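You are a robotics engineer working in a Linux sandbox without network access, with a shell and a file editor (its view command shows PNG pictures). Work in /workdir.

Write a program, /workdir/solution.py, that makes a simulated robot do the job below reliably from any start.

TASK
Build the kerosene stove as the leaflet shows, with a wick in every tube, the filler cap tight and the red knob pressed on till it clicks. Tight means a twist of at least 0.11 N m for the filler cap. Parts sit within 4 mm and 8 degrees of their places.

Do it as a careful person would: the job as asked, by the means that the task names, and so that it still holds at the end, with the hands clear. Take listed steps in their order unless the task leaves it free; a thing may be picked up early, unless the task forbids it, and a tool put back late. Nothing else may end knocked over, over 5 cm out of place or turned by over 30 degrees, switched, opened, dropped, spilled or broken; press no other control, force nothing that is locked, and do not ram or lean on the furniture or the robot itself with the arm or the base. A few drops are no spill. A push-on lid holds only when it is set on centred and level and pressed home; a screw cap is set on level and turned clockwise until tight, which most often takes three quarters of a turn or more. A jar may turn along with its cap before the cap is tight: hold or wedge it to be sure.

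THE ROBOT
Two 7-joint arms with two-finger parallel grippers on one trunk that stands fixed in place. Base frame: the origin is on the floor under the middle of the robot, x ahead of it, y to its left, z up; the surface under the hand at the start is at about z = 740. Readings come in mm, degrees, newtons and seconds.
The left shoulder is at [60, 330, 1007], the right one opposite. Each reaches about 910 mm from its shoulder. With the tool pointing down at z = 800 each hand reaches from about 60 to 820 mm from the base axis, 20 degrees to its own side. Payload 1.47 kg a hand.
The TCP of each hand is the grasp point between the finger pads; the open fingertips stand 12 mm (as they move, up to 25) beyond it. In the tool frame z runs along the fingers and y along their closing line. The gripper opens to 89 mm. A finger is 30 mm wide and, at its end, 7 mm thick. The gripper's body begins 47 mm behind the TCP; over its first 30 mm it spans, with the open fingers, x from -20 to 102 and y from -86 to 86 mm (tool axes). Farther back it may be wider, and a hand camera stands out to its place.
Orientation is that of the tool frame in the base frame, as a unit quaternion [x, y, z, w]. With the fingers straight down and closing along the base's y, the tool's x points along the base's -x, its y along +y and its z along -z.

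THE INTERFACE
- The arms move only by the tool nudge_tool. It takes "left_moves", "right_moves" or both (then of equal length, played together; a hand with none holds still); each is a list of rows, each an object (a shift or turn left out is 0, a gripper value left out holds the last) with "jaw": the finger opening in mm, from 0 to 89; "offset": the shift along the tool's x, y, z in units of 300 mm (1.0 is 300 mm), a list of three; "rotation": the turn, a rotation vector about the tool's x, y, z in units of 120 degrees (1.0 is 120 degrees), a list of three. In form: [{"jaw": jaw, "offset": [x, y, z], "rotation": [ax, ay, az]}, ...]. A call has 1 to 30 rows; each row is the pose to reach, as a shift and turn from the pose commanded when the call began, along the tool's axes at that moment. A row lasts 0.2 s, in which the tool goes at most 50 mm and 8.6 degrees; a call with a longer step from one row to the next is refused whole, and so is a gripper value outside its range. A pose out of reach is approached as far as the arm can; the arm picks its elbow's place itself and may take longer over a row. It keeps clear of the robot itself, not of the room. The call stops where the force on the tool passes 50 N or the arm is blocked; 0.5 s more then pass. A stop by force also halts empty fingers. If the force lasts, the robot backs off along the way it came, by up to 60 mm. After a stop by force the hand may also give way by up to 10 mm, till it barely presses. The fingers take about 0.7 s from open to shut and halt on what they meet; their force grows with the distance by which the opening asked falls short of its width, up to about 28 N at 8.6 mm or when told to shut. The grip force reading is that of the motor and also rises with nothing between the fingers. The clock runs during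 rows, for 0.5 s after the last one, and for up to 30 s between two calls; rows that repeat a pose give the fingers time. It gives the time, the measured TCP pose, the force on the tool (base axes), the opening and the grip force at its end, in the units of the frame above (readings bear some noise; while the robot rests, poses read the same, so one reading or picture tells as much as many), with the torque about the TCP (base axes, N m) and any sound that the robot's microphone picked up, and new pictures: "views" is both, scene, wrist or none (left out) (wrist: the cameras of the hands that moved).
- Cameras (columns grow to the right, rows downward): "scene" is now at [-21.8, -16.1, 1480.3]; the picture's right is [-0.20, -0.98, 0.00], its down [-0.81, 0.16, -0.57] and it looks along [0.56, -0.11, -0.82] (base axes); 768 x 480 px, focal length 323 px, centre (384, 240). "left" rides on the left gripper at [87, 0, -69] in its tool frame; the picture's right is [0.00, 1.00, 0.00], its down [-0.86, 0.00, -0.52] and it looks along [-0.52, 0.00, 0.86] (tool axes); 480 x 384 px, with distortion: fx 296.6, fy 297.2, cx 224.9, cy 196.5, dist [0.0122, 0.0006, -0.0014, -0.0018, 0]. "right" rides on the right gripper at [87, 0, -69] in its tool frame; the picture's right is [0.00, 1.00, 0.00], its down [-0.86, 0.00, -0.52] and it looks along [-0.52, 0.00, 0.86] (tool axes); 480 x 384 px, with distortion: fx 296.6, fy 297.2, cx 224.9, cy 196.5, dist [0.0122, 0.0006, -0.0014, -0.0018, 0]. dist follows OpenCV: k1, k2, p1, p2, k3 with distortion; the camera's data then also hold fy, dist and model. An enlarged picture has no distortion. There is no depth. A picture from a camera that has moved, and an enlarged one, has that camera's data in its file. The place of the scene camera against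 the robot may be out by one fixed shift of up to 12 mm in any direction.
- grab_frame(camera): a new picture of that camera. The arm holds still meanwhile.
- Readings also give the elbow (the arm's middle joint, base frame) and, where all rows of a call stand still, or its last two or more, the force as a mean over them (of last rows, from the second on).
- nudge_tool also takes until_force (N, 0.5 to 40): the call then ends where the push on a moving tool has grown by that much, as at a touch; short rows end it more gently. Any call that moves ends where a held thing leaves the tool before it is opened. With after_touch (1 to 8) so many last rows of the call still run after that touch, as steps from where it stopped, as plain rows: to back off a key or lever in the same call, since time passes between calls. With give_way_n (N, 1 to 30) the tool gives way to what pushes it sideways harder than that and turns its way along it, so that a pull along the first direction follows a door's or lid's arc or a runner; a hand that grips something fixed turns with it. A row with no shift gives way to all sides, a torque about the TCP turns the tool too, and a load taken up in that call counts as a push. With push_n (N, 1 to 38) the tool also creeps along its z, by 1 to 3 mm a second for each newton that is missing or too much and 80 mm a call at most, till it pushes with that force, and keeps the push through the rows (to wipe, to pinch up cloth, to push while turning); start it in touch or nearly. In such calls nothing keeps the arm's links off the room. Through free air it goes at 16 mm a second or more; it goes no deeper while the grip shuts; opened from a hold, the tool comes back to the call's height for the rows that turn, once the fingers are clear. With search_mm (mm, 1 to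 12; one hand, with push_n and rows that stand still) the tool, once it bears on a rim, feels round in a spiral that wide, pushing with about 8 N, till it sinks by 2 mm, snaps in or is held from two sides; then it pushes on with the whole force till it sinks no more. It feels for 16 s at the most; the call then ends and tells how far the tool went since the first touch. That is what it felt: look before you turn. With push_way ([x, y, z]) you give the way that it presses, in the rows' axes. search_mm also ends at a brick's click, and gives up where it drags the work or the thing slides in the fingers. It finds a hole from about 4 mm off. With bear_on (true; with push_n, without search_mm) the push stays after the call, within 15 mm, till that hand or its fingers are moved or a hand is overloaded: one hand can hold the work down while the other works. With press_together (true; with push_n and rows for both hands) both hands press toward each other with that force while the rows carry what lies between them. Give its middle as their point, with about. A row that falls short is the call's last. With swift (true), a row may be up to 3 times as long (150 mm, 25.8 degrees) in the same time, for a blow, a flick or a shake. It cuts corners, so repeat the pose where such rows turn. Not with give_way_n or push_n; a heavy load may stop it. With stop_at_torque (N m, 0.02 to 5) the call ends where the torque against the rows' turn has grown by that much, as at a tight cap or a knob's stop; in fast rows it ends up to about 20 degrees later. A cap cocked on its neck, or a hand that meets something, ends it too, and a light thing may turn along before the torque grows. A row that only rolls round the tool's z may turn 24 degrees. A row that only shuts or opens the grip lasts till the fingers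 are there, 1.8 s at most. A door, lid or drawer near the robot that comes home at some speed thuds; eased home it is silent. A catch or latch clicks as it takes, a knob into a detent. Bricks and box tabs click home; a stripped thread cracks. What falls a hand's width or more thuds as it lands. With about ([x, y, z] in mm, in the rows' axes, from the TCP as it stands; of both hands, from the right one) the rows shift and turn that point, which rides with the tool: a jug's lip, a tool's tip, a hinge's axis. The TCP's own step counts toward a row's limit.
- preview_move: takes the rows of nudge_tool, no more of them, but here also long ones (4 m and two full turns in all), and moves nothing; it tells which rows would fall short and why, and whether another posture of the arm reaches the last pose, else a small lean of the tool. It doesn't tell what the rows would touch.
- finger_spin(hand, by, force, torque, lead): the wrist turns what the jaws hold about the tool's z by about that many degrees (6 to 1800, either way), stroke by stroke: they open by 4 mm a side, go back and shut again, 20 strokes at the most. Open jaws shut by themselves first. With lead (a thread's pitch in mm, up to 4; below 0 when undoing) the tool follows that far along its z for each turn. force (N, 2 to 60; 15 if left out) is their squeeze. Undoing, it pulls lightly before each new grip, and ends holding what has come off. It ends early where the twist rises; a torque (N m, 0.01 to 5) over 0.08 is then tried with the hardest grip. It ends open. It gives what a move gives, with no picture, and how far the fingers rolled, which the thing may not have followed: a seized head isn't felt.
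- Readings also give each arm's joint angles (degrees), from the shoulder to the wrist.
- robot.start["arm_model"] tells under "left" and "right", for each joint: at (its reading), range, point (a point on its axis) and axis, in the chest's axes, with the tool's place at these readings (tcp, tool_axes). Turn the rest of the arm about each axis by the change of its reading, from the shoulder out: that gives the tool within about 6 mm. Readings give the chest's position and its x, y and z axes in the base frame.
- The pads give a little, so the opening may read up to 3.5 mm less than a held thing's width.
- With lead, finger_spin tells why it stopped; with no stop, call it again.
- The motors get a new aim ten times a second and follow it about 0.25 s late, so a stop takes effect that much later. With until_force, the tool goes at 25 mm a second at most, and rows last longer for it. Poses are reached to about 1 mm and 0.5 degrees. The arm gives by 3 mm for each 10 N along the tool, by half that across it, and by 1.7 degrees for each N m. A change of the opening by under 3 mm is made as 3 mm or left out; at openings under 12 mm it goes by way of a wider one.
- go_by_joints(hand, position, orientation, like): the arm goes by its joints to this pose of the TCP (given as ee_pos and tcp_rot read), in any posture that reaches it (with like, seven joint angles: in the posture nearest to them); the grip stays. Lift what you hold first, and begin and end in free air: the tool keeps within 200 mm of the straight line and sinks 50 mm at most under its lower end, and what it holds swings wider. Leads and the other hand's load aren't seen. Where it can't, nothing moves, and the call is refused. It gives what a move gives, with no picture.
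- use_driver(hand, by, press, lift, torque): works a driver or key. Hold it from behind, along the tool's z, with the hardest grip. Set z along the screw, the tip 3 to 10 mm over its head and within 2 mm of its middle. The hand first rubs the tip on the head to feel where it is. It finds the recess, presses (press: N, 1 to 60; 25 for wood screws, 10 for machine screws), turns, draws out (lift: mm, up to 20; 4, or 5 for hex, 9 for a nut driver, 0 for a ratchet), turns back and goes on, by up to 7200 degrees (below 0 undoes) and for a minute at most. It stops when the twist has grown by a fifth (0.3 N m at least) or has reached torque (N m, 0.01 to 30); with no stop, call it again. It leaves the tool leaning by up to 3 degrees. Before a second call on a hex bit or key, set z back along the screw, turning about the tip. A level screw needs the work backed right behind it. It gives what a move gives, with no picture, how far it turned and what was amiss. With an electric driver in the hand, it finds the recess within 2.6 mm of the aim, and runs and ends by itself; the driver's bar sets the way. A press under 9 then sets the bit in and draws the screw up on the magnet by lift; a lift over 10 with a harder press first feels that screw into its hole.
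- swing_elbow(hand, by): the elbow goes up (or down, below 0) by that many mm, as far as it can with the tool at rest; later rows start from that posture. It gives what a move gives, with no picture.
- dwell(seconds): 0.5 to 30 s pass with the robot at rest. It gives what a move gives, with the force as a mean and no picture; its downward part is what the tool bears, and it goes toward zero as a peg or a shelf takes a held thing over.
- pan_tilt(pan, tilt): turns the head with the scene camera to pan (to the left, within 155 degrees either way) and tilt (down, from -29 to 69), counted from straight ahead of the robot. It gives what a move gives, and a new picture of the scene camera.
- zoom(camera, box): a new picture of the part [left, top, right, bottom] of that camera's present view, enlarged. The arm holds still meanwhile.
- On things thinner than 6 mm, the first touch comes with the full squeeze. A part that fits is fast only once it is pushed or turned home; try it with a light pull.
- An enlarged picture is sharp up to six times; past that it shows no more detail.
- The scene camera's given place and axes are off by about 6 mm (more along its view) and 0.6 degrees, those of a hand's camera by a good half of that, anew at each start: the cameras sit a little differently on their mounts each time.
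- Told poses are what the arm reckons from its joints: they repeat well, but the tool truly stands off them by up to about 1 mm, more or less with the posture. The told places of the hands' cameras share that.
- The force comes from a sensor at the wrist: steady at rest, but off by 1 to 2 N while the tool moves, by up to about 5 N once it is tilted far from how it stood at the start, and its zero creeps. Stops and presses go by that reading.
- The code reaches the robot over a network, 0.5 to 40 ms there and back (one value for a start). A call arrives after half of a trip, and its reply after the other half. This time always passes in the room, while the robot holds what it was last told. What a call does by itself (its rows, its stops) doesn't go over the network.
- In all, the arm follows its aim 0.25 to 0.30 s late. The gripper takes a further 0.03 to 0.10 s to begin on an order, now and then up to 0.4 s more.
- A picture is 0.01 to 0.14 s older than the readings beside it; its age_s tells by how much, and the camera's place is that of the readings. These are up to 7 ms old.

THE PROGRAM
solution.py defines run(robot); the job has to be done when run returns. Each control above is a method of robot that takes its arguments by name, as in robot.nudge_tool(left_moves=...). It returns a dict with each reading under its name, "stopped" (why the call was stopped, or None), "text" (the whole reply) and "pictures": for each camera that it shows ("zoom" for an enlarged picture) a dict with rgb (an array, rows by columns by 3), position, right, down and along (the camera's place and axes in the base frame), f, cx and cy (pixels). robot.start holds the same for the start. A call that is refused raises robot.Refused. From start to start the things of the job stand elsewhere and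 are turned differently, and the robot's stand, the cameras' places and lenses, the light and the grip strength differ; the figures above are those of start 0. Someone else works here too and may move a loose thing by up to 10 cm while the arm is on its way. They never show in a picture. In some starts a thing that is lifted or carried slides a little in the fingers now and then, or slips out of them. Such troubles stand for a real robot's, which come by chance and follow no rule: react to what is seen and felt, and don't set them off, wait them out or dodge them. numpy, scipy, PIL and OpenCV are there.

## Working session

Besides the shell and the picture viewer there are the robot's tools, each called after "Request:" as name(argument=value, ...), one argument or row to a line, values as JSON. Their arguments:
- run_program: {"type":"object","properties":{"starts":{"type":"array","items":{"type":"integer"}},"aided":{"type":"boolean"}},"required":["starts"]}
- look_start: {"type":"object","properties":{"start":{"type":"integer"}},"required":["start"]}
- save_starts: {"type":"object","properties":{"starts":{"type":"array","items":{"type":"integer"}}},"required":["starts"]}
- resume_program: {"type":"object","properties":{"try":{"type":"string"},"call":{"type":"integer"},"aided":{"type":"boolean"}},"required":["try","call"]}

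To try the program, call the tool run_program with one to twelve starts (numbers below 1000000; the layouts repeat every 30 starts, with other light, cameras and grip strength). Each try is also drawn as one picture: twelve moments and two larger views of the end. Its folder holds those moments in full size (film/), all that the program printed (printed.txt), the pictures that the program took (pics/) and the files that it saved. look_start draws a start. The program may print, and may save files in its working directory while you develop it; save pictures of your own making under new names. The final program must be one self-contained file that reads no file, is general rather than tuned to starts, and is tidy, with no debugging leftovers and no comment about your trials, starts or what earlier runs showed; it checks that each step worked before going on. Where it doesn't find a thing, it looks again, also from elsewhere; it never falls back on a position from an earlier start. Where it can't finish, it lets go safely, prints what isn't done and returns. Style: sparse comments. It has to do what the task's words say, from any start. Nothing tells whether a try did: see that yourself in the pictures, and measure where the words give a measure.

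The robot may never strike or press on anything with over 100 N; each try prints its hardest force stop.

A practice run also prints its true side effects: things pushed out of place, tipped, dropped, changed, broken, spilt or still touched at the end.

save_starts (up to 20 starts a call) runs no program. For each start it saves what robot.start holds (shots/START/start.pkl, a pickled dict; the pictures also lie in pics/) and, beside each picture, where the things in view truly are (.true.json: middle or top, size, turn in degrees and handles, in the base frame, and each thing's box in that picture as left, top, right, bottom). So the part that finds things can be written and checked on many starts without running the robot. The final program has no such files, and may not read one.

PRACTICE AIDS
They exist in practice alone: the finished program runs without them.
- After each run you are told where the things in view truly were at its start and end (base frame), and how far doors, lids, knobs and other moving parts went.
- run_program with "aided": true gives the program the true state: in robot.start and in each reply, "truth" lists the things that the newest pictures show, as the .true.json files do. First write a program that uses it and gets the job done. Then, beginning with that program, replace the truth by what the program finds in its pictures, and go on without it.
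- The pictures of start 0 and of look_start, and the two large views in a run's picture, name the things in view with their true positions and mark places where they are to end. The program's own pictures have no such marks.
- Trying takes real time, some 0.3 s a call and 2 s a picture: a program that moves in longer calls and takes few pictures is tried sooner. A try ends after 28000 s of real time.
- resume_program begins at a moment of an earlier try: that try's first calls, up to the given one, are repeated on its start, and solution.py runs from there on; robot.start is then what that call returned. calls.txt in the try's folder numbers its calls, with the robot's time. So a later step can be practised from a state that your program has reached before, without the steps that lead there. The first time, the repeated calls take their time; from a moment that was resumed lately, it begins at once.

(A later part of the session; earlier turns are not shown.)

```bash
cd /workdir; cat src/20_vision.py
```

```text
# ---------------------------------------------------------------- pictures

def told_pose(picture):
    pose = shift(*picture['position'])
    axes = np.column_stack([picture['right'], picture['down'], picture['along']])
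    pose[:3, :3] = Rotation.from_matrix(axes).as_matrix()
    return pose


class Camera:
    def __init__(self, name, picture, arm=None):
        self.name, self.arm = name, arm
        self.mount = inverse(arm.pose) @ told_pose(picture) if arm else told_pose(picture)
        self.size = np.array(picture['rgb'].shape[1::-1])
        self.f, self.centre = picture['f'], np.array([picture['cx'], picture['cy']])
        self.doubt = np.array([2.5, 2.5, 5, 0.3, 0.3, 0.3] if arm else [9, 9, 14, 0.6, 0.6, 0.6])
        self.error = np.eye(4)
        self.white = None

    def box(self, point, radius):
        """The part of the picture around a point; None if the point is out of sight."""
        local = carry(inverse(self.arm.pose @ self.mount if self.arm else self.mount), point)
        middle = local[:2] / max(local[2], 1) * self.f + self.centre
        if (middle < 0).any() or (middle > self.size).any():
            return None
        half = self.size / 2 * np.clip(2 * self.f * radius / local[2] / self.size[1], 1 / 6, 1)
        middle = np.clip(middle, half, self.size - half)
        return [int(round(edge)) for edge in np.r_[middle - half, middle + half]]


class View:
    """An undistorted picture, its camera and where the hands and the arms' links stood."""

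    def __init__(self, picture, camera, hands, links):
        self.camera, self.hands, self.links = camera, hands, links
        self.image = np.sqrt(picture['rgb'].astype(np.float32) / 255)
        self.size = np.array(self.image.shape[1::-1])
        self.f, self.centre = picture['f'], np.array([picture['cx'], picture['cy']]) - 0.5
        self.told = told_pose(picture)
        self.play = 0.002
        self.maps = {}

    @property
    def pose(self):
        return self.told @ self.camera.error

    @property
    def eye(self):
        return self.pose[:3, 3]

    def project(self, points):
        local = carry(inverse(self.pose), points)
        return local[..., :2] / np.maximum(local[..., 2:], 1) * self.f + self.centre

    def covers(self, pixels, margin=3):
        return ((pixels > margin) & (pixels < self.size - 1 - margin)).all(-1)

    def scale(self, point):
        """Pixels per mm."""
        return self.f / max(carry(inverse(self.pose), point)[2], 30)

    def robot_hides(self, points):
        eye = self.eye
        rays, links = (points - eye) / norm(points - eye)[:, None], self.links - eye
        along = np.maximum(rays @ links.T, 0)
        hidden = (norm(links) ** 2 - along ** 2 < LINK_RADIUS ** 2).any(1)
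        return hidden | np.any([hand_hides(pose, width, points, eye) for pose, width in self.hands], 0)

    def blurred(self, sigma):
        if sigma not in self.maps:
            self.maps[sigma] = cv2.GaussianBlur(self.image, (0, 0), sigma)
        return self.maps[sigma]

    def grain(self, tolerance):
        """Edge direction as a doubled angle, near length 1 within that many pixels of a clear edge."""
        sigma = 2 ** (max(0, round(2 * np.log2(max(tolerance, 0.1) / 1.5))) / 2)
        if ('grain', sigma) not in self.maps:
            smooth = cv2.GaussianBlur(self.image, (0, 0), sigma)
            gx, gy = (cv2.Sobel(smooth, cv2.CV_32F, *way, scale=sigma / 8) for way in ((1, 0), (0, 1)))
            xx, yy, xy = (gx * gx).sum(2), (gy * gy).sum(2), (gx * gy).sum(2)
            floor = 0.012 ** 2 + 2 * np.median((xx + yy)[::4, ::4])
            self.maps['grain', sigma] = np.dstack([xx - yy, 2 * xy]) / (xx + yy + floor)[..., None]
        return self.maps['grain', sigma]

    def tones(self, sigma=1.5):
        """Redness, yellowness and lightness against the table's top, in logarithms."""
        logs = 2 * np.log(self.blurred(sigma) + 0.03)
        tones = np.dstack([logs[..., 0] - logs[..., 1], logs[..., 1] - logs[..., 2], logs.max(2)])
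        return tones if self.camera.white is None else tones - self.camera.white

    def painted(self, paint):
        """How well each pixel matches a paint, and whether the robot leaves it free."""
        if 'free' not in self.maps:
            pixels = np.stack(np.meshgrid(*(np.arange(4, n, 8) for n in self.size)), -1)
            rays = np.dstack([(pixels - self.centre) / self.f, np.ones(pixels.shape[:2])])
            free = ~self.robot_hides(carry(self.pose, 900 * rays.reshape(-1, 3))).reshape(pixels.shape[:2])
            self.maps['free'] = cv2.resize(cv2.erode(np.float32(free), None), self.image.shape[1::-1])
            self.maps['tones'] = self.tones(1.0)
        if paint not in self.maps:
            low, high = np.float32(paint).T
            inside = np.minimum(self.maps['tones'] - low, high - self.maps['tones']) / np.float32([0.1, 0.14, 0.3])
            match = np.clip(inside + 0.5, 0, 1).prod(2)
            self.maps[paint] = np.dstack([match * self.maps['free'], self.maps['free']])
        return self.maps[paint]


def sample(image, pixels):
    """Values of a map at a (rows, columns, 2) array of pixels; 0 outside it."""
    pixels = np.asarray(pixels, np.float32)
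    return np.concatenate([cv2.remap(image, pixels[i:i + 30000], None, cv2.INTER_LINEAR)
                           for i in range(0, len(pixels), 30000)])


def agreement(grain, pixels, tangents):
    """From -1 to 1: how well the picture's edges run along the tangents."""
    tx, ty = tangents[..., 0], tangents[..., 1]
    found = sample(grain, pixels)
    return (found[..., 0] * (ty * ty - tx * tx) - found[..., 1] * 2 * tx * ty) / (tx * tx + ty * ty + 1e-12)


def motion(change):
    return shift(*change[:3]) @ turn(*change[3:])


class Outline:
    """A shape's visible edge points in a view and how they follow small motions about given axes."""

    def __init__(self, view, shape, pose, axes, others, spacing, slip):
        self.view, eye = view, view.eye
        self.scale = view.scale(axes[:3, 3])
        points, tangents = shape.edges(carry(inverse(pose), eye), spacing / self.scale)
        points, tangents = carry(pose, points), tangents @ pose[:3, :3].T
        shown = view.covers(view.project(points))
        shown[shown] = ~view.robot_hides(points[shown])
        for other in others:
            shown[shown] = ~other.hides(points[shown], eye)
        self.points, self.count = points[shown], shown.sum()
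        self.pixels = view.project(self.points) + slip * self.scale
        self.tangents = view.project(self.points + 0.1 * tangents[shown]) - view.project(self.points)
        self.normals = self.tangents[:, ::-1] * [1, -1] / (norm(self.tangents)[:, None] + 1e-12)
        self.flow = self.flow_about(axes)

    def flow_about(self, axes):
        ways, arm = axes[:3, :3].T, self.points - axes[:3, 3]
        moves = [way + 0 * arm for way in ways] + [np.cross(np.radians(way), arm) for way in ways]
        pixels = self.view.project(self.points)
        return np.stack([self.view.project(self.points + 0.01 * move) - pixels for move in moves], 2) * 100

    def support(self, changes, tolerance):
        pixels = self.pixels + np.einsum('nij,mj->mni', self.flow, changes, optimize=True)
        return agreement(self.view.grain(tolerance), pixels, self.tangents.astype(np.float32)).sum(1)

    def offsets(self, width):
        """Distance along each normal to the likeliest edge, and a weight for it."""
        steps = np.arange(-width - 1, width + 1.1, 0.5)
        line = self.pixels[:, None] + steps[:, None] * self.normals[:, None]
        along = 1.3 * self.normals[:, None, ::-1] * [1, -1]
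        profile = sum(sample(self.view.blurred(0.8), line + k * along) for k in (-1, 0, 1)) / 3
        slope, steps = norm(profile[:, 2:] - profile[:, :-2]), steps[2:-2]
        before, here, after = slope[:, :-2], slope[:, 1:-1], slope[:, 2:]
        peaks = here * (here >= before) * (here >= after)
        best = (np.sqrt(peaks) * np.exp(-(steps / width) ** 2)).argmax(1)
        a, b, c, peak = (rows[np.arange(self.count), best] for rows in (before, here, after, peaks))
        offset = steps[best] + 0.5 * np.clip(0.5 * (a - c) / (a - 2 * b + c - 1e-9), -1, 1)
        return offset, (peak > 0.01) * peak / (peak + 0.03)


class Fit:
    """Finds a shape's pose in views. Motions count along and about the axes; doubt is their spread."""

    def __init__(self, shape, pose, axes, doubt, views, others=()):
        self.shape, self.start, self.axes, self.views, self.others = shape, pose, axes, views, others
        self.doubt = np.maximum(np.array(doubt, float), 1e-3)
        self.change = np.zeros(6)
        self.spread = self.doubt
        self.slips = {view: np.zeros(2) for view in views}
        self.seen = 0

    @property
    def pose(self):
        return self.axes @ motion(self.change) @ inverse(self.axes) @ self.start

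    def outlines(self, spacing=4.0):
        axes = self.axes @ shift(*self.change[:3])
        outlines = [Outline(view, self.shape, self.pose, axes, self.others, spacing, self.slips[view])
                    for view in self.views]
        return [outline for outline in outlines if outline.count >= 6]

    def search(self, rounds=6, tries=500):
        """Narrows a cloud of guesses down on the best supported pose."""
        dice = np.random.default_rng(0)
        cover = np.diag(self.doubt ** 2)
        for _ in range(rounds):
            outlines = self.outlines(6.0)
            if not outlines:
                break
            changes = dice.multivariate_normal(np.zeros(6), cover, tries, method='eigh') * (np.arange(tries) > 0)[:, None]
            score = 0
            for outline in outlines:
                across = np.einsum('ni,nij->nj', outline.normals, outline.flow)
                stray = np.sqrt(np.mean((across @ cover * across).sum(1)))
                score = score + outline.support(changes, min(0.6 * stray, 12)) / np.sqrt(outline.count)
            score = score / sum(np.sqrt(outline.count) for outline in outlines)
            score -= 0.004 * (((self.change + changes) / self.doubt) ** 2).sum(1)
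            best = changes[np.argsort(-score)[:tries // 25]]
            self.change = self.change + best[:5].mean(0)
            cover = 0.8 * np.cov(best.T) + 0.2 * cover
        return self

    def refine(self, widths=(3, 2, 1.5, 1.5), calibrate=False):
        """Least squares on the nearest edges, with the cameras' mounting errors if asked."""
        cameras = list({view.camera.name: view.camera for view in self.views}.values()) if calibrate else []
        shared = 6 + 6 * len(cameras)
        for width in widths:
            outlines = self.outlines()
            rows, offsets, weights = [], [], []
            for i, outline in enumerate(outlines):
                row = np.zeros((outline.count, shared + 2 * len(outlines)))
                row[:, :6] = np.einsum('ni,nij->nj', outline.normals, outline.flow)
                if calibrate:
                    k = 6 + 6 * cameras.index(outline.view.camera)
                    row[:, k:k + 6] = -np.einsum('ni,nij->nj', outline.normals, outline.flow_about(outline.view.pose))
                row[:, shared + 2 * i:shared + 2 * i + 2] = outline.normals * outline.scale
                offset, weight = outline.offsets(width)
                rows.append(row), offsets.append(offset), weights.append(weight)
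            if not outlines:
                break
            rows, offsets, weights = np.vstack(rows), np.concatenate(offsets), np.concatenate(weights)
            so_far = np.concatenate([self.change] + [np.r_[c.error[:3, 3], turn_of(c.error)] for c in cameras]
                                    + [self.slips[outline.view] for outline in outlines])
            play = [[o.view.play * (100 + norm(o.view.eye - self.axes[:3, 3]))] * 2 for o in outlines]
            prior = np.concatenate([self.doubt] + [c.doubt for c in cameras] + play) ** -2
            step = np.zeros(len(prior))
            for _ in range(5):
                robust = weights / (1 + ((offsets - rows @ step) / (width / 3)) ** 2)
                normal = rows.T * robust @ rows + np.diag(prior)
                step = np.linalg.solve(normal, rows.T @ (robust * offsets) - prior * so_far)
            self.change = self.change + step[:6]
            self.spread = np.sqrt(np.diag(np.linalg.inv(normal))[:6])
            for outline, slip in zip(outlines, step[shared:].reshape(-1, 2)):
                self.slips[outline.view] += slip
            for i, camera in enumerate(cameras):
                camera.error = camera.error @ motion(step[6 + 6 * i:12 + 6 * i])
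        return self

    def quality(self):
        """Near 0 for a wrong pose, toward 1 for a right one."""
        outlines = self.outlines()
        self.seen = sum(outline.count for outline in outlines)
        support = sum(outline.support(np.zeros((1, 6)), 1.5)[0] for outline in outlines)
        return float(support / (self.seen + 10))


def balance(camera, views, middle):
    """Takes the colour of the table's top as the camera's white."""
    x, y = np.meshgrid(np.arange(-170, 171, 10.0), np.arange(-550, 551, 10.0))
    points = np.stack([x + middle[0], y + middle[1], 0 * x + TABLE], -1)
    camera.white, tones = None, []
    for view in views:
        if view.camera is camera:
            pixels = view.project(points)
            tones.append(sample(view.tones(), pixels)[view.covers(pixels)])
    tones = np.vstack(tones)
    tones = tones[(np.abs(tones[:, 0] + 0.1) < 0.3) & (np.abs(tones[:, 1] - 0.1) < 0.4)]
    camera.white = np.median(tones[tones[:, 2] > np.percentile(tones[:, 2], 35)], 0)
```

```bash
cd /workdir; cat src/30_things.py src/40_arm.py
```

```text
# ---------------------------------------------------------------- finding things

# Paints: ranges of redness, yellowness and lightness.
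GREEN = (-3, -0.18), (-1, 1), (-3, 1)
RED = (0.55, 4), (-1, 0.5), (-1.2, 2)
BRASS = (0.02, 0.5), (0.48, 4), (-1.1, 2)
BROWN = (0.34, 0.8), (0.1, 1.2), (-2.2, -0.3)
WOOD = (0.16, 0.42), (0.12, 0.5), (-0.9, 1)
PALE = (0.02, 0.19), (-0.1, 0.15), (-0.7, 1)
GREY = (-0.08, 0.18), (-0.2, 0.17), (-1.4, -0.25)
DARK = (-0.14, 0.4), (-0.5, 0.5), (-4, -0.42)


@dataclass(frozen=True)
class Grip:
    """The fingers close on the axis, or on a wall at the offset, and reach from top down to level."""
    width: float
    level: float
    top: float
    offset: float = 0.0
    cost: float = 0.0

    def pose(self, tilt, side):
        """The tool in the part's frame, with the pads centred on the gripped stretch."""
        bite, slope = self.top - self.level, np.tan(np.radians(abs(tilt))) + 1e-9
        across = max(min(31 * np.cos(np.radians(tilt)), bite / slope) - bite * slope, 0) / 2
        way = 1 if tilt >= 0 else -1
        return (shift(way * across, side * self.offset, self.level) @ tool_down(0, tilt)
                @ shift(way * 15.5, 0, -fingertip(self.width)))


@dataclass(eq=False)
class Kind:
    """A sort of part. Its marks (paint, weight, radius, heights) are rings of colour around its axis.
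    Above its seat it is lined up at the hovers, meets its guide at entry and may be let go below guided."""
    name: str
    shape: Shape
    marks: tuple
    grips: tuple = ()
    hovers: tuple = ()
    entry: float = 0.0
    guided: float = 0.0
    count: int = 1
    holder: Shape = None
    tipping: float = 0.0
    period: int = 0

    @property
    def radius(self):
        return max(np.hypot(x, y) + r for x, y, r, *_ in self.shape.tubes)

    @property
    def height(self):
        return max(row[5] for row in self.shape.tubes)


KINDS = {kind.name: kind for kind in (
    Kind('tank', TANK, ((GREEN, 1, 88, (50,)), (GREEN, -0.5, 45, (66,)), (GREEN, -0.3, 130, (45,))), period=360),
    Kind('heat shield', SHIELD, ((GREEN, 1, 70, (40, 70, 100)), (GREEN, -0.5, 95, (70,))),
         (Grip(3.7, 101, 115, 72.3),), (138, 45), 8, 4, tipping=4),
    Kind('pot ring', RING, ((DARK, 1, 85, (7,)), (DARK, -0.6, 42, (7,)), (DARK, -0.4, 122, (7,))),
         (Grip(5.1, 4.5, 15, 64),), (28,), 13, 4, tipping=1, period=120),
    Kind('outer sleeve', OUTER, ((DARK, 1, 54, (25, 55, 85)), (DARK, -0.8, 80, (30, 80))),
         (Grip(4.5, 82, 100, 56.7),), (130, 72), 8, 4, tipping=5),
    Kind('inner sleeve', INNER, ((DARK, 1, 26, (20, 45, 75)), (DARK, -0.8, 50, (20, 70))),
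         (Grip(63, 60, 85), Grip(7, 68, 85, 29, 25)), (70,), 8, 4, tipping=9),
    Kind('flame spreader', SPREADER, ((GREY, 1, 24, (14,)), (GREY, -0.8, 47, (12,))),
         (Grip(17.7, 13, 25),), (23,), 8, 4, tipping=5),
    Kind('leg', LEG, ((BROWN, 0.5, 9, (15, 28)), (GREY, 0.5, 0, (65, 90, 115))),
         (Grip(14, 103, 125),), (45,), 30, 16, 3, LEG_HOLDER),
    Kind('wick', WICK, ((BROWN, 0.6, 9, (10, 18)), (PALE, 0.4, 0, (40, 52))),
         (Grip(10, 36, 53),), (45,), 30, 21, 10, WICK_HOLDER),
    Kind('red knob', KNOB, ((RED, 1, 6, (12,)), (RED, -0.5, 24, (12,))),
         (Grip(27.5, 6, 21), Grip(27.5, 11, 21, cost=10)), (26,), 11, 4, tipping=14),
    Kind('filler cap', CAP, ((BRASS, 1, 8, (9,)), (BRASS, -0.8, 26, (9,))),
         (Grip(30, 4, 15.5), Grip(30, 8, 15.5, cost=15)), (15,), 0, 3, tipping=14))}


@dataclass(eq=False)
class Thing:
    name: str
    shape: Shape
    pose: np.ndarray
    kind: Kind = None
    holder: 'Thing' = None
    seat: np.ndarray = None

    @property
    def middle(self):
        return carry(self.pose, [0, 0, self.kind.height / 2])

    @property
    def cloud(self):
        return carry(self.pose, self.shape.cloud)

    def hides(self, points, eye):
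        back = inverse(self.pose)
        return self.shape.hides(carry(back, points), carry(back, eye))

    def distance(self, points):
        return self.shape.distance(carry(inverse(self.pose), points))


class Area:
    """A rectangle of the table as a grid."""

    def __init__(self, low, high, step=2.0):
        self.step = step
        self.xy = np.stack(np.meshgrid(*(np.arange(a, b, step) for a, b in zip(low, high)), indexing='ij'), -1)

    def paint(self, views, paint, z):
        """The share of the views in which each point at that height shows the paint."""
        total = np.zeros(self.xy.shape, np.float32)
        corner = np.array([[0, self.step, self.xy[0, 0, 0]], [self.step, 0, self.xy[0, 0, 1]], [0, 0, z], [0, 0, 1]])
        for view in views:
            lens = np.array([[view.f, 0, view.centre[0]], [0, view.f, view.centre[1]], [0, 0, 1]])
            total += cv2.warpPerspective(view.painted(paint), lens @ inverse(view.pose)[:3] @ corner,
                                         self.xy.shape[1::-1], flags=cv2.INTER_LINEAR | cv2.WARP_INVERSE_MAP)
        return total[..., 0] / (total[..., 1] + 0.3)

    def likeness(self, views, marks):
        score = 0
        for paint, weight, radius, heights in marks:
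            reach = int(radius / self.step) + 3
            off = norm(np.mgrid[-reach:reach + 1, -reach:reach + 1].T) * self.step
            band = np.float32(np.exp(-((off - radius) / (1.5 + 0.04 * radius)) ** 2))
            found = sum(self.paint(views, paint, TABLE + 5 + z) for z in heights) / len(heights)
            score = score + weight * cv2.filter2D(found, -1, band / band.sum())
        return score

    def peaks(self, score, apart):
        score = score.copy()
        while score.max() > 0.1:
            spot = self.xy.reshape(-1, 2)[score.argmax()]
            yield spot, float(score.max())
            score[norm(self.xy - spot) < apart] = 0


def best_turn(shape, pose, views, others, period):
    """The pose turned about its own axis, and shifted a little, to where the pictures support it best."""
    changes = np.array([[x, y, 0, 0, 0, 0] for x in range(-9, 10, 3) for y in range(-9, 10, 3)], float)
    options = []
    for angle in range(0, period, 4):
        fit = Fit(shape, pose @ turn(z=angle), pose, [0] * 6, views, others)
        support = sum((o.support(changes, 3.5 * o.scale) for o in fit.outlines(6.0)), np.zeros(len(changes)))
        fit.change = changes[support.argmax()]
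        options.append((support.max(), fit.pose))
    return max(options, key=lambda option: option[0])[1]


def nearest_views(views, point, count):
    def worth(view):
        return view.scale(point) * view.covers(view.project(point), 0) * (1 - 0.9 * view.robot_hides(point[None])[0])

    return [view for view in sorted(views, key=worth, reverse=True)[:count] if worth(view) > 0]


def fit_standing(kind, spot, views, others):
    """Fits a part that stands near a spot of the table."""
    shape = kind.shape + kind.holder if kind.holder else kind.shape
    pose = shift(*spot, BOARD if kind.holder else TABLE + 5 * (kind.tipping > 0))
    axes = pose @ shift(z=kind.height / 2)
    views = nearest_views(views, axes[:3, 3], 5)
    stray = 2.5 + 0.05 * kind.radius
    if kind.period:
        pose = best_turn(shape, pose, views[:2], others, kind.period)
    doubt = [stray, stray, 4 if kind.tipping else 1, kind.tipping, kind.tipping, 2 if kind.period else 0]
    return Fit(shape, pose, axes, doubt, views, others).search().refine()


def detect(kind, count, views, area, others):
    """The best fitting parts of a kind that take up no room of the others."""
    def taken(points, things):
        return sum((norm(points - thing.middle[:2]) < thing.kind.radius + 0.6 * kind.radius
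                    for thing in things if thing.kind), np.zeros(points.shape[:-1])) > 0

    score = np.where(taken(area.xy, others), 0, area.likeness(views, kind.marks))
    tried = []
    for spot, likeness in itertools.islice(area.peaks(score, 8 + kind.radius), count + 4):
        if len(tried) >= count and sorted(row[0] for row in tried)[-count] > likeness + 0.75:
            break
        fit = fit_standing(kind, spot, views, others)
        quality = fit.quality()
        tried.append((quality + likeness, quality, Thing(kind.name, kind.shape, fit.pose, kind)))
    found = []
    log(kind.name, [(round(w - q, 2), round(q, 2)) for w, q, _ in tried])  #DEV
    for worth, quality, thing in sorted(tried, key=lambda row: -row[0]):
        if len(found) < count and quality > 0.3 and worth > 0.8 and not taken(thing.middle[:2], others + found):
            found.append(thing)
    return found


def find_leaflet(views, tank):
    """The leaflet stands behind the work, facing the robot."""
    fits = []
    for x, y in itertools.product(range(140, 400, 80), range(-360, 460, 80)):
        pose = shift(tank[0] + x, tank[1] + y, TABLE)
        fits.append(Fit(LEAFLET, pose, pose, [30, 30, 0, 0, 0, 6], views[:1]).search(7, 300))
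    fits = sorted(fits, key=Fit.quality)[-3:]
    fits = [Fit(LEAFLET, fit.pose, fit.pose, [6, 6, 1, 0, 0.5, 1.5], views).search(5) for fit in fits]
    best = max(fits, key=Fit.quality)
    log('leaflet', [(f.pose[:2, 3], round(heading(f.pose)), round(f.quality(), 2)) for f in fits])  #DEV
    return [Thing('leaflet', LEAFLET_BULK, best.pose)] if best.quality() > 0.25 else []


# ---------------------------------------------------------------- arms

class Arm:
    WRIST_BACK, WRIST_ASIDE, UPPER, FORE = 247.0, 76.0, 297.7, 351.2
    NEAR, FAR = 160.0, 636.0

    def __init__(self, robot, name):
        self.robot, self.name = robot, name
        self.side = 1 if name == 'left' else -1
        self.shoulder = np.array([60.0, 330.0 * self.side, 1007.0])
        self.reply = robot.start
        self.aim = self.pose
        self.home = shift(330, 370 * self.side, 1150) @ tool_down(-90 * self.side)
        self.load = self.grip = self.hold = None

    def read(self, key):
        return np.array(self.reply[f'{self.name}_{key}'], float)

    @property
    def pose(self):
        pose = shift(*self.read('ee_pos'))
        pose[:3, :3] = Rotation.from_quat(self.read('tcp_rot')).as_matrix()
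        return pose

    @property
    def width(self):
        return float(self.read('width'))

    def bearing(self, point):
        return np.degrees(np.arctan2(point[1] - self.shoulder[1], point[0] - self.shoulder[0]))

    def winding(self, pose):
        """Roll of the wrist, 0 to 360; the last joint's stops lie at both ends."""
        return (heading(pose) - self.bearing(pose[:3, 3])) % 360

    def wrist(self, pose):
        flange = carry(pose, [0, 0, -self.WRIST_BACK]) - self.shoulder
        aside = flange - pose[:3, 2] * (flange @ pose[:3, 2])
        return flange - self.WRIST_ASIDE * aside / norm(aside)

    def links(self):
        """Points along the upper arm and the forearm."""
        elbow, wrist = self.read('elbow'), self.shoulder + self.wrist(self.pose)
        return np.vstack([np.linspace(self.shoulder, elbow, 6), np.linspace(elbow, wrist, 7)])

    def slack(self, pose):
        """How far inside the arm's reach a pose lies."""
        span = norm(self.wrist(pose))
        return min(self.FAR - span, span - self.NEAR, 3 * (160 - abs(self.winding(pose) - 180)))

    def within_reach(self, pose):
        for _ in range(4):
            wrist = self.wrist(pose)
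            excess = norm(wrist) - np.clip(norm(wrist), self.NEAR, self.FAR)
            if not excess:
                break
            pose = shift(*polar(-excess, self.bearing(pose[:3, 3]))) @ pose
        return pose

    def between(self, a, b, fractions):
        """Poses on the way from a to b that keep within reach and off the wrist's stops."""
        lean_a, lean_b = (turn(z=-heading(p)) @ shift(*-p[:3, 3]) @ p for p in (a, b))
        swing = turn_of(inverse(lean_a) @ lean_b)
        wind_a, wind_b = self.winding(a), self.winding(b)
        poses = []
        for s in fractions:
            point = a[:3, 3] + s * (b[:3, 3] - a[:3, 3])
            yaw = self.bearing(point) + wind_a + s * (wind_b - wind_a)
            pose = shift(*point) @ turn(z=yaw) @ lean_a @ turn(*s * swing)
            poses.append(self.within_reach(pose) if 0.001 < s < 0.999 else pose)
        return poses

    def glide(self, a, b, speed=45.0, ramp=2):
        """Rows of an eased move."""
        marks = np.linspace(0, 1, 25)
        probe = self.between(a, b, marks)
        cost = np.cumsum([0] + [max(norm(q[:3, 3] - p[:3, 3]) / speed, norm(turn_of(inverse(p) @ q)) / 7.8, 1e-6)
                                for p, q in zip(probe, probe[1:])])
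        count = int(np.ceil(cost[-1])) + ramp
        middle = np.arange(count) + 0.5
        steps = np.minimum(1, np.minimum(middle, count - middle) / max(ramp, 0.5))
        return self.between(a, b, np.interp(np.cumsum(steps) / steps.sum() * cost[-1], cost, marks))

    def rows(self, poses, jaw=None):
        steps = [inverse(self.aim) @ pose for pose in poses]
        grip = {} if jaw is None else {'jaw': float(jaw)}
        return [{'offset': (s[:3, 3] / 300).tolist(), 'rotation': (turn_of(s) / 120).tolist(), **grip} for s in steps]

    def play(self, poses, jaw=None, **options):
        """Runs through the poses; gives the reason for a stop, or None."""
        while poses:
            count = 1
            while count < min(30, len(poses)) and norm(turn_of(inverse(self.aim) @ poses[count])) < 170:
                count += 1
            part, poses = poses[:count], poses[count:]
            self.reply = self.robot.nudge_tool(**{f'{self.name}_moves': self.rows(part, jaw)}, **options)
            self.aim = part[-1]
            self.say(f'play{count}')  #DEV
            stop = self.reply['stopped'] or ('out of reach' if 'out of reach' in self.reply['text'] else None)
            if stop:
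                self.aim = self.pose
                return stop
        return None

    def settle(self, jaw=None):
        """Corrects the commanded pose where a stop has left it unknown."""
        goal = self.aim
        for _ in range(3):
            miss = inverse(goal) @ self.pose
            if norm(miss[:3, 3]) < 1.5 and norm(turn_of(miss)) < 0.8:
                return
            log('   settle', miss[:3, 3], turn_of(miss))  #DEV
            self.aim = self.pose
            if self.play(self.glide(self.aim, goal) + [goal], jaw):
                break
        if norm(self.pose[:3, 3] - goal[:3, 3]) > 3:
            self.aim = self.pose
            raise Trouble(f'the {self.name} hand did not reach its place')

    def move(self, *goals, jaw=None, speed=45.0, rest=2):
        poses = []
        for a, b in zip((self.aim,) + goals, goals):
            poses += self.glide(a, b, speed)
        stop = self.play(poses + [goals[-1]] * rest, jaw)
        if stop:
            raise Trouble(stop)
        self.settle()

    def feel(self, goal, speed=4.0, force=4.0):
        """A slow move that ends at a touch; tells whether it did."""
        return bool(self.play(self.glide(self.aim, goal, speed, 1) + [goal], until_force=force))

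    def jaws(self, opening):
        self.play([self.aim] * 3, opening)
        return self.width

    def can_follow(self, *goals):
        marks = np.linspace(0, 1, 30 // len(goals) + 1)[1:]
        poses = [pose for a, b in zip((self.aim,) + goals, goals) for pose in self.between(a, b, marks)]
        text = self.robot.preview_move(**{f'{self.name}_moves': self.rows(poses)})['text']
        log('   preview', text[:300])  #DEV
        return 'every row is in reach' in text

    @property
    def twisted(self):
        return abs(self.read('joint angles')[2]) > 50

    def untwist(self):
        """Goes home by the joints, into a posture with the elbow up."""
        self.reply = self.robot.go_by_joints(
            hand=self.name, position=self.home[:3, 3].tolist(), like=[-8, -30, 0, 115, 0, 95, 85],
            orientation=Rotation.from_matrix(self.home[:3, :3]).as_quat().tolist())
        self.aim = self.pose
        self.say('untwist')  #DEV

    def raise_elbow(self):
        wrist = self.wrist(self.aim)
        span = norm(wrist)
        along = (span ** 2 + self.UPPER ** 2 - self.FORE ** 2) / (2 * span)
        across = np.sqrt(max(self.UPPER ** 2 - along ** 2, 0))
        top = self.shoulder[2] + (along * wrist[2] + across * norm(wrist[:2])) / span
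        sag = top - self.read('elbow')[2]
        if sag > 50:
            try:
                self.reply = self.robot.swing_elbow(hand=self.name, by=float(sag))
            except self.robot.Refused:
                pass
            self.say(f'elbow {sag:.0f}')  #DEV

    def say(self, tag):  #DEV
        L, h = self.reply, self.name  #DEV
        extra = [l for l in L['text'].split('\n') if not l.startswith(('time', 'left_', 'right_', 'chest', 'head', 'left joints', 'right joints'))]  #DEV
        log('   ', tag, 't', L['time'], h[0], L[h + '_ee_pos'], 'y%.0f l%.0f' % (heading(self.pose), 180 - lean(self.pose)), 'F', L[h + '_ft_force'], 'Tz', L[h + '_ft_torque'][2], 'w', L[h + '_width'], 'q', [int(q) for q in L[h + '_joint angles']], extra or '')  #DEV
```

```bash
cd /workdir; cat src/50_bench.py
```

```text
# ---------------------------------------------------------------- the workplace

class Obstacles:
    def __init__(self, things, boards):
        self.points = np.vstack([np.zeros((0, 3))] + [thing.cloud for thing in things])
        self.boards = boards

    def gap(self, arm, pose, width):
        """Room around the hand and the forearm, up to 25. The ground is known well and counts as farther."""
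        middle, half = hand_boxes(round(width))
        ground = (carry(pose, middle)[:, 2] - half @ np.abs(pose[2, :3])).min() - TABLE
        if ground < BOARD - TABLE + 8:
            ground = min(ground, hand_distance(pose, width, self.boards))
        points = self.points[np.abs(self.points[:, :2] - pose[:2, 3]).max(1) < 550]
        gap = min(3 * (ground - 1.5), hand_distance(pose, width, points))
        wrist = arm.wrist(pose)
        forearm = arm.shoulder + np.outer([1, 0.87, 0.74], wrist)
        points = points[points[:, 2] > forearm[:, 2].min() - LINK_RADIUS - 25]
        return min(gap, norm(points[:, None] - forearm).min(initial=100) - LINK_RADIUS)

    def carrying_gap(self, arm, pose, width):
        gap = self.gap(arm, pose, width)
        if arm.load:
            kind, local = arm.load.kind, carry(inverse(pose @ arm.hold), self.points)
            near = (norm(local[:, :2]) < kind.radius + 25) & (np.abs(local[:, 2] - kind.height / 2) < kind.height / 2 + 25)
            gap = min(gap, kind.shape.distance(local[near]).min(initial=25))
        return gap


class Bench:
    """The table as the cameras have shown it, and the ways over it."""

    def __init__(self, robot):
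        self.robot = robot
        self.arms = [Arm(robot, 'left'), Arm(robot, 'right')]
        self.cameras = {name: Camera(name, robot.start['pictures'][name], arm)
                        for name, arm in zip(('left', 'right', 'scene'), self.arms + [None])}
        self.tank = None
        self.fixtures, self.loose, self.fitted = [], [], []
        self.boards = np.zeros((0, 3))

    def things(self, *without):
        """All that stands on the table."""
        for part in self.fitted:
            part.pose = self.tank.pose @ part.seat
        things = [self.tank] + self.fitted + self.loose + self.fixtures
        return [thing for thing in things if thing and thing not in without]

    def obstacles(self, *without):
        return Obstacles(self.things(*without), self.boards)

    def around(self, point, *without):
        """What may hide something at that point."""
        for arm in self.arms:
            if arm.load:
                arm.load.pose = arm.pose @ arm.hold
        things = self.things() + [arm.load for arm in self.arms if arm.load]
        return [thing for thing in things if thing not in without and norm(thing.pose[:2, 3] - point[:2]) < 260]

    # -- ways

    def travel(self, arm, goal, jaw=None):
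        """Up, across and down, as low as leaves room."""
        obstacles, start, width = self.obstacles(), arm.aim, max(arm.width, jaw or 0)
        ends = [(pose[:3, 3], obstacles.carrying_gap(arm, pose, width) - 1) for pose in (start, goal)]

        def clear(a, b):
            steps = int(norm(a[:3, 3] - b[:3, 3]) / 20 + norm(turn_of(inverse(a) @ b)) / 10) + 2
            return all(obstacles.carrying_gap(arm, pose, width)
                       > min([18] + [gap + 0.1 * norm(pose[:2, 3] - end[:2]) for end, gap in ends])
                       for pose in arm.between(a, b, np.linspace(0, 1, steps)))

        def raised(pose, height, back):
            pull = polar(-back, arm.bearing(pose[:3, 3]))
            return arm.within_reach(shift(*pull, height - pose[2, 3]) @ pose)

        for back in (0, 80):
            for height in np.arange(max(start[2, 3], goal[2, 3]), 1250, 20):
                way = [start] + [raised(pose, height, b) for pose, b in
                                 ((start, 0), (start, back), (goal, back), (goal, 0))] + [goal]
                way = [b for a, b in zip([2 * start] + way, way) if not np.allclose(a, b, atol=0.001)]
                if all(clear(a, b) for a, b in zip(way, way[1:])):
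                    log(f'  travel {arm.name} at {height:.0f} back {back} to', goal[:3, 3])  #DEV
                    return arm.move(*way[1:] or [goal], jaw=jaw)
        raise Trouble(f'there is no free way for the {arm.name} hand')

    def park(self, arm):
        if norm(arm.aim[:3, 3] - arm.home[:3, 3]) > 10 or arm.twisted:
            self.travel(arm, arm.home)
            if arm.twisted:
                arm.untwist()

    def ready(self, arm):
        """Gives this arm the room and a good posture."""
        self.park(self.arms[arm.side > 0])
        arm.raise_elbow()
        if arm.twisted:
            self.park(arm)

    def hover_to_see(self, arm, point, distance, winding):
        """Brings the hand's camera over a point, with the wrist rolled about so far."""
        options = []
        for wind, tilt, aside in itertools.product(range(25, 340, 10), range(-10, 50, 10), (10, 18, 26, 34)):
            axes = tool_down(arm.bearing(point) + wind * arm.side, tilt)
            eye = point - distance * (axes @ turn(y=-aside))[:3, 2]
            pose = shift(*eye - carry(axes, self.cameras[arm.name].mount[:3, 3])) @ axes
            if pose[2, 3] > 1040 and arm.slack(pose) > 10:
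                options.append((abs(wind - winding) + 0.7 * abs(tilt) + 0.5 * abs(aside - 26), pose))
        obstacles = self.obstacles()
        for _, pose in sorted(options, key=lambda option: option[0]):
            if obstacles.carrying_gap(arm, pose, arm.width) > 20:
                try:
                    return self.travel(arm, pose)
                except Trouble:
                    return

    # -- looking

    def look(self, name, point=None, radius=0):
        """A list with one new view of the point, or of all that the camera sees; empty if it is out of sight."""
        camera = self.cameras[name]
        box = [0, 0, *camera.size.tolist()] if point is None else camera.box(point, radius)
        if box is None:
            return []
        picture = self.robot.zoom(camera=name, box=box)['pictures']['zoom']
        view = View(picture, camera, [(arm.pose, arm.width) for arm in self.arms],
                    np.vstack([arm.links() for arm in self.arms]))
        note_view(view, picture)  #DEV
        return [view]

    def look_over_table(self):
        return [view for x in (380, 660) for y in (-340, 0, 340) for view in self.look('scene', [x, y, 780], 190)]

    def fly_over(self, arm, round_):
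        """Views of the hand's half of the table, and closer ones of the tank. Each round looks from elsewhere."""
        views, close = self.look(arm.name), []
        tank = self.tank.pose[:3, 3] + [0, 0, 70]
        board = tank + [(0, 130, -60)[round_ % 3], (300, 250, 400)[round_ % 3] * arm.side, -50]
        for point, distance, winding in ((board, 450, 230), (tank, 370, 290), (tank, 370, 180), (tank, 370, 70),
                                         (board, 450, 80)):
            self.hover_to_see(arm, point, distance, winding + (0, 40, -35)[round_ % 3])
            views += self.look(arm.name)
            if point is tank:
                close += self.look(arm.name, tank, 125)
        self.park(arm)
        return views, close

    def find_tank(self, views):
        if self.tank:
            pose = self.tank.pose
            fit = Fit(TANK, pose, pose, [3, 3, 0, 0, 0, 1.5], nearest_views(views, self.tank.middle, 2), self.fitted)
            if fit.search().refine().quality() > 0.45:
                self.tank.pose = fit.pose
                return
        found = detect(KINDS['tank'], 1, views, Area((200, -550), (950, 550), 3), [])
        if not found:
            raise Trouble('the tank is not to be seen')
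        self.tank = found[0]

    def calibrate(self, close, scene):
        """Takes the cameras' mounting errors from the tank, which all of them see."""
        pose = shift(*self.tank.pose[:2, 3], TABLE) @ turn(z=heading(self.tank.pose))
        first = Fit(TANK, pose, pose, [9, 9, 0, 0, 0, 1], close).search()
        fit = Fit(TANK, first.pose, first.pose @ shift(z=80), [6, 6, 0, 0, 0, 1], close).refine((8, 6, 4, 3, 2, 1.5), True)
        if fit.quality() < 0.45:
            raise Trouble('the hands do not see the tank')
        axes, camera = fit.pose @ shift(z=80), self.cameras['scene']
        seen = Fit(TANK, fit.pose, axes, [15, 15, 0, 0, 0, 1], scene).search(8)
        camera.error = inverse(camera.mount) @ fit.pose @ inverse(seen.pose) @ camera.mount @ camera.error
        seen = Fit(TANK, fit.pose, axes, [0] * 6, scene).refine((4, 3, 2, 1.5, 1.5), True)
        self.tank.pose = fit.pose
        log('calibrated', fit.pose[:3, 3], heading(fit.pose), fit.quality(), seen.quality(), [c.error[:3, 3] for c in self.cameras.values()])  #DEV

    def missing(self, kind, known=None):
        if known is None:
            known = self.loose + self.fitted + [arm.load for arm in self.arms if arm.load]
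        return kind.count - sum(thing.kind is kind for thing in known)

    def survey(self, needed=()):
        """Finds the tank and the loose parts; looks again from elsewhere while a needed kind is missing."""
        first = self.tank is None
        for arm in self.arms:
            self.park(arm)
        whole, scene = self.look('scene'), self.look_over_table()
        if first:
            balance(self.cameras['scene'], whole, (520, 0))
        self.find_tank(scene)
        if first:
            self.fixtures = find_leaflet(whole + scene, self.tank.pose[:3, 3])
        views = list(scene)
        for round_ in range(3):
            flights = [self.fly_over(arm, round_) for arm in self.arms]
            views += flights[0][0] + flights[1][0]
            if first and not round_:
                self.calibrate(flights[0][1] + flights[1][1], scene)
                for camera in self.cameras.values():
                    balance(camera, views, self.tank.pose[:3, 3])
            self.find_parts(views)
            if not any(self.missing(kind) for kind in needed):
                return

    def find_parts(self, views):
        x, y = self.tank.pose[:2, 3]
        area = Area((x - 330, y - 680), (x + 420, y + 680))
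        wood = cv2.morphologyEx(np.uint8(area.paint(views, WOOD, BOARD) > 0.45), cv2.MORPH_OPEN, np.ones((3, 3)))
        spots = area.xy[::2, ::2][cv2.dilate(wood, None)[::2, ::2] > 0]
        self.boards = np.c_[spots, np.full(len(spots), BOARD)]
        self.loose = []
        for kind in list(KINDS.values())[1:]:
            if self.missing(kind):
                self.loose += detect(kind, self.missing(kind), views, area, [self.tank] + self.fitted + self.loose)
        for part in self.loose:
            if part.kind.holder:
                part.holder = Thing('holder', part.kind.holder, part.pose)
                self.fixtures = [thing for thing in self.fixtures if norm(thing.pose[:2, 3] - part.pose[:2, 3]) > 15]
                self.fixtures.append(part.holder)
            log('  ', part.name, part.pose[:3, 3], 'lean %.1f' % lean(part.pose))  #DEV

    def refit(self, part, arm):
        """Measures a loose part from close by."""
        kind, middle = part.kind, part.middle
        radius = 25 + max(kind.radius, kind.height / 2)
        views = self.look(arm.name, middle, radius) + self.look('scene', middle, radius + 20)
        others = self.around(middle, part)
        doubt = [2.5, 2.5, 2 if kind.tipping else 0.5] + [0.6 * kind.tipping or 0.5] * 2 + [1.5 * (kind.period > 0)]
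        fit = Fit(kind.shape, part.pose, shift(*middle), doubt, views, others).search().refine()
        if lean(fit.pose) < 0.7 * kind.tipping:
            level = min((TABLE, BOARD), key=lambda z: abs(z - fit.pose[2, 3]))
            flat = shift(*carry(fit.pose, [0, 0, kind.height / 2])[:2], level) @ turn(z=heading(fit.pose))
            fit = Fit(kind.shape, flat, flat, [1.5, 1.5, 0.5, 0.2, 0.2, doubt[5]], views, others).search(3).refine()
        note_fit('refit', fit, part.pose)  #DEV
        if fit.quality() < 0.35:
            raise Trouble(f'the {kind.name} is not where it was')
        part.pose = fit.pose

    def stove(self):
        """The tank with those fitted parts that show clear edges, and those parts."""
        shape, parts = TANK, [part for part in self.fitted if part.name in ('red knob', 'filler cap', 'heat shield')]
        for part in parts:
            shape += part.shape.moved(*part.seat[:3, 3])
        if not self.missing(KINDS['outer sleeve'], self.fitted):
            shape += tube(57, 71, 160)
        return shape, parts

    def sight(self, arm, point, radius, *extra):
        """Follows the tank, and gives new views of the point that agree with it."""
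        views, (shape, parts), followed = [], self.stove(), False
        for view in self.look(arm.name, point, radius) + self.look('scene', point, radius + 20):
            others = self.around(point, self.tank, *parts) + list(extra)
            fit = Fit(shape, self.tank.pose, shift(*point), [2, 2, 1.5, 0, 0, 0.6], [view], others)
            sure = fit.search(4).refine().quality() > 0.4 and fit.seen > 60
            note_fit('tank', fit, self.tank.pose)  #DEV
            if sure and view.camera.arm:
                self.tank.pose = shift(z=TABLE - fit.pose[2, 3]) @ fit.pose
            if sure:
                view.told, view.play = self.tank.pose @ inverse(fit.pose) @ view.told, 0.0005
            if sure or view.camera.arm:
                views.append(view)
            followed |= sure
        if not followed:
            raise Trouble('the tank is not where it was')
        return views
```

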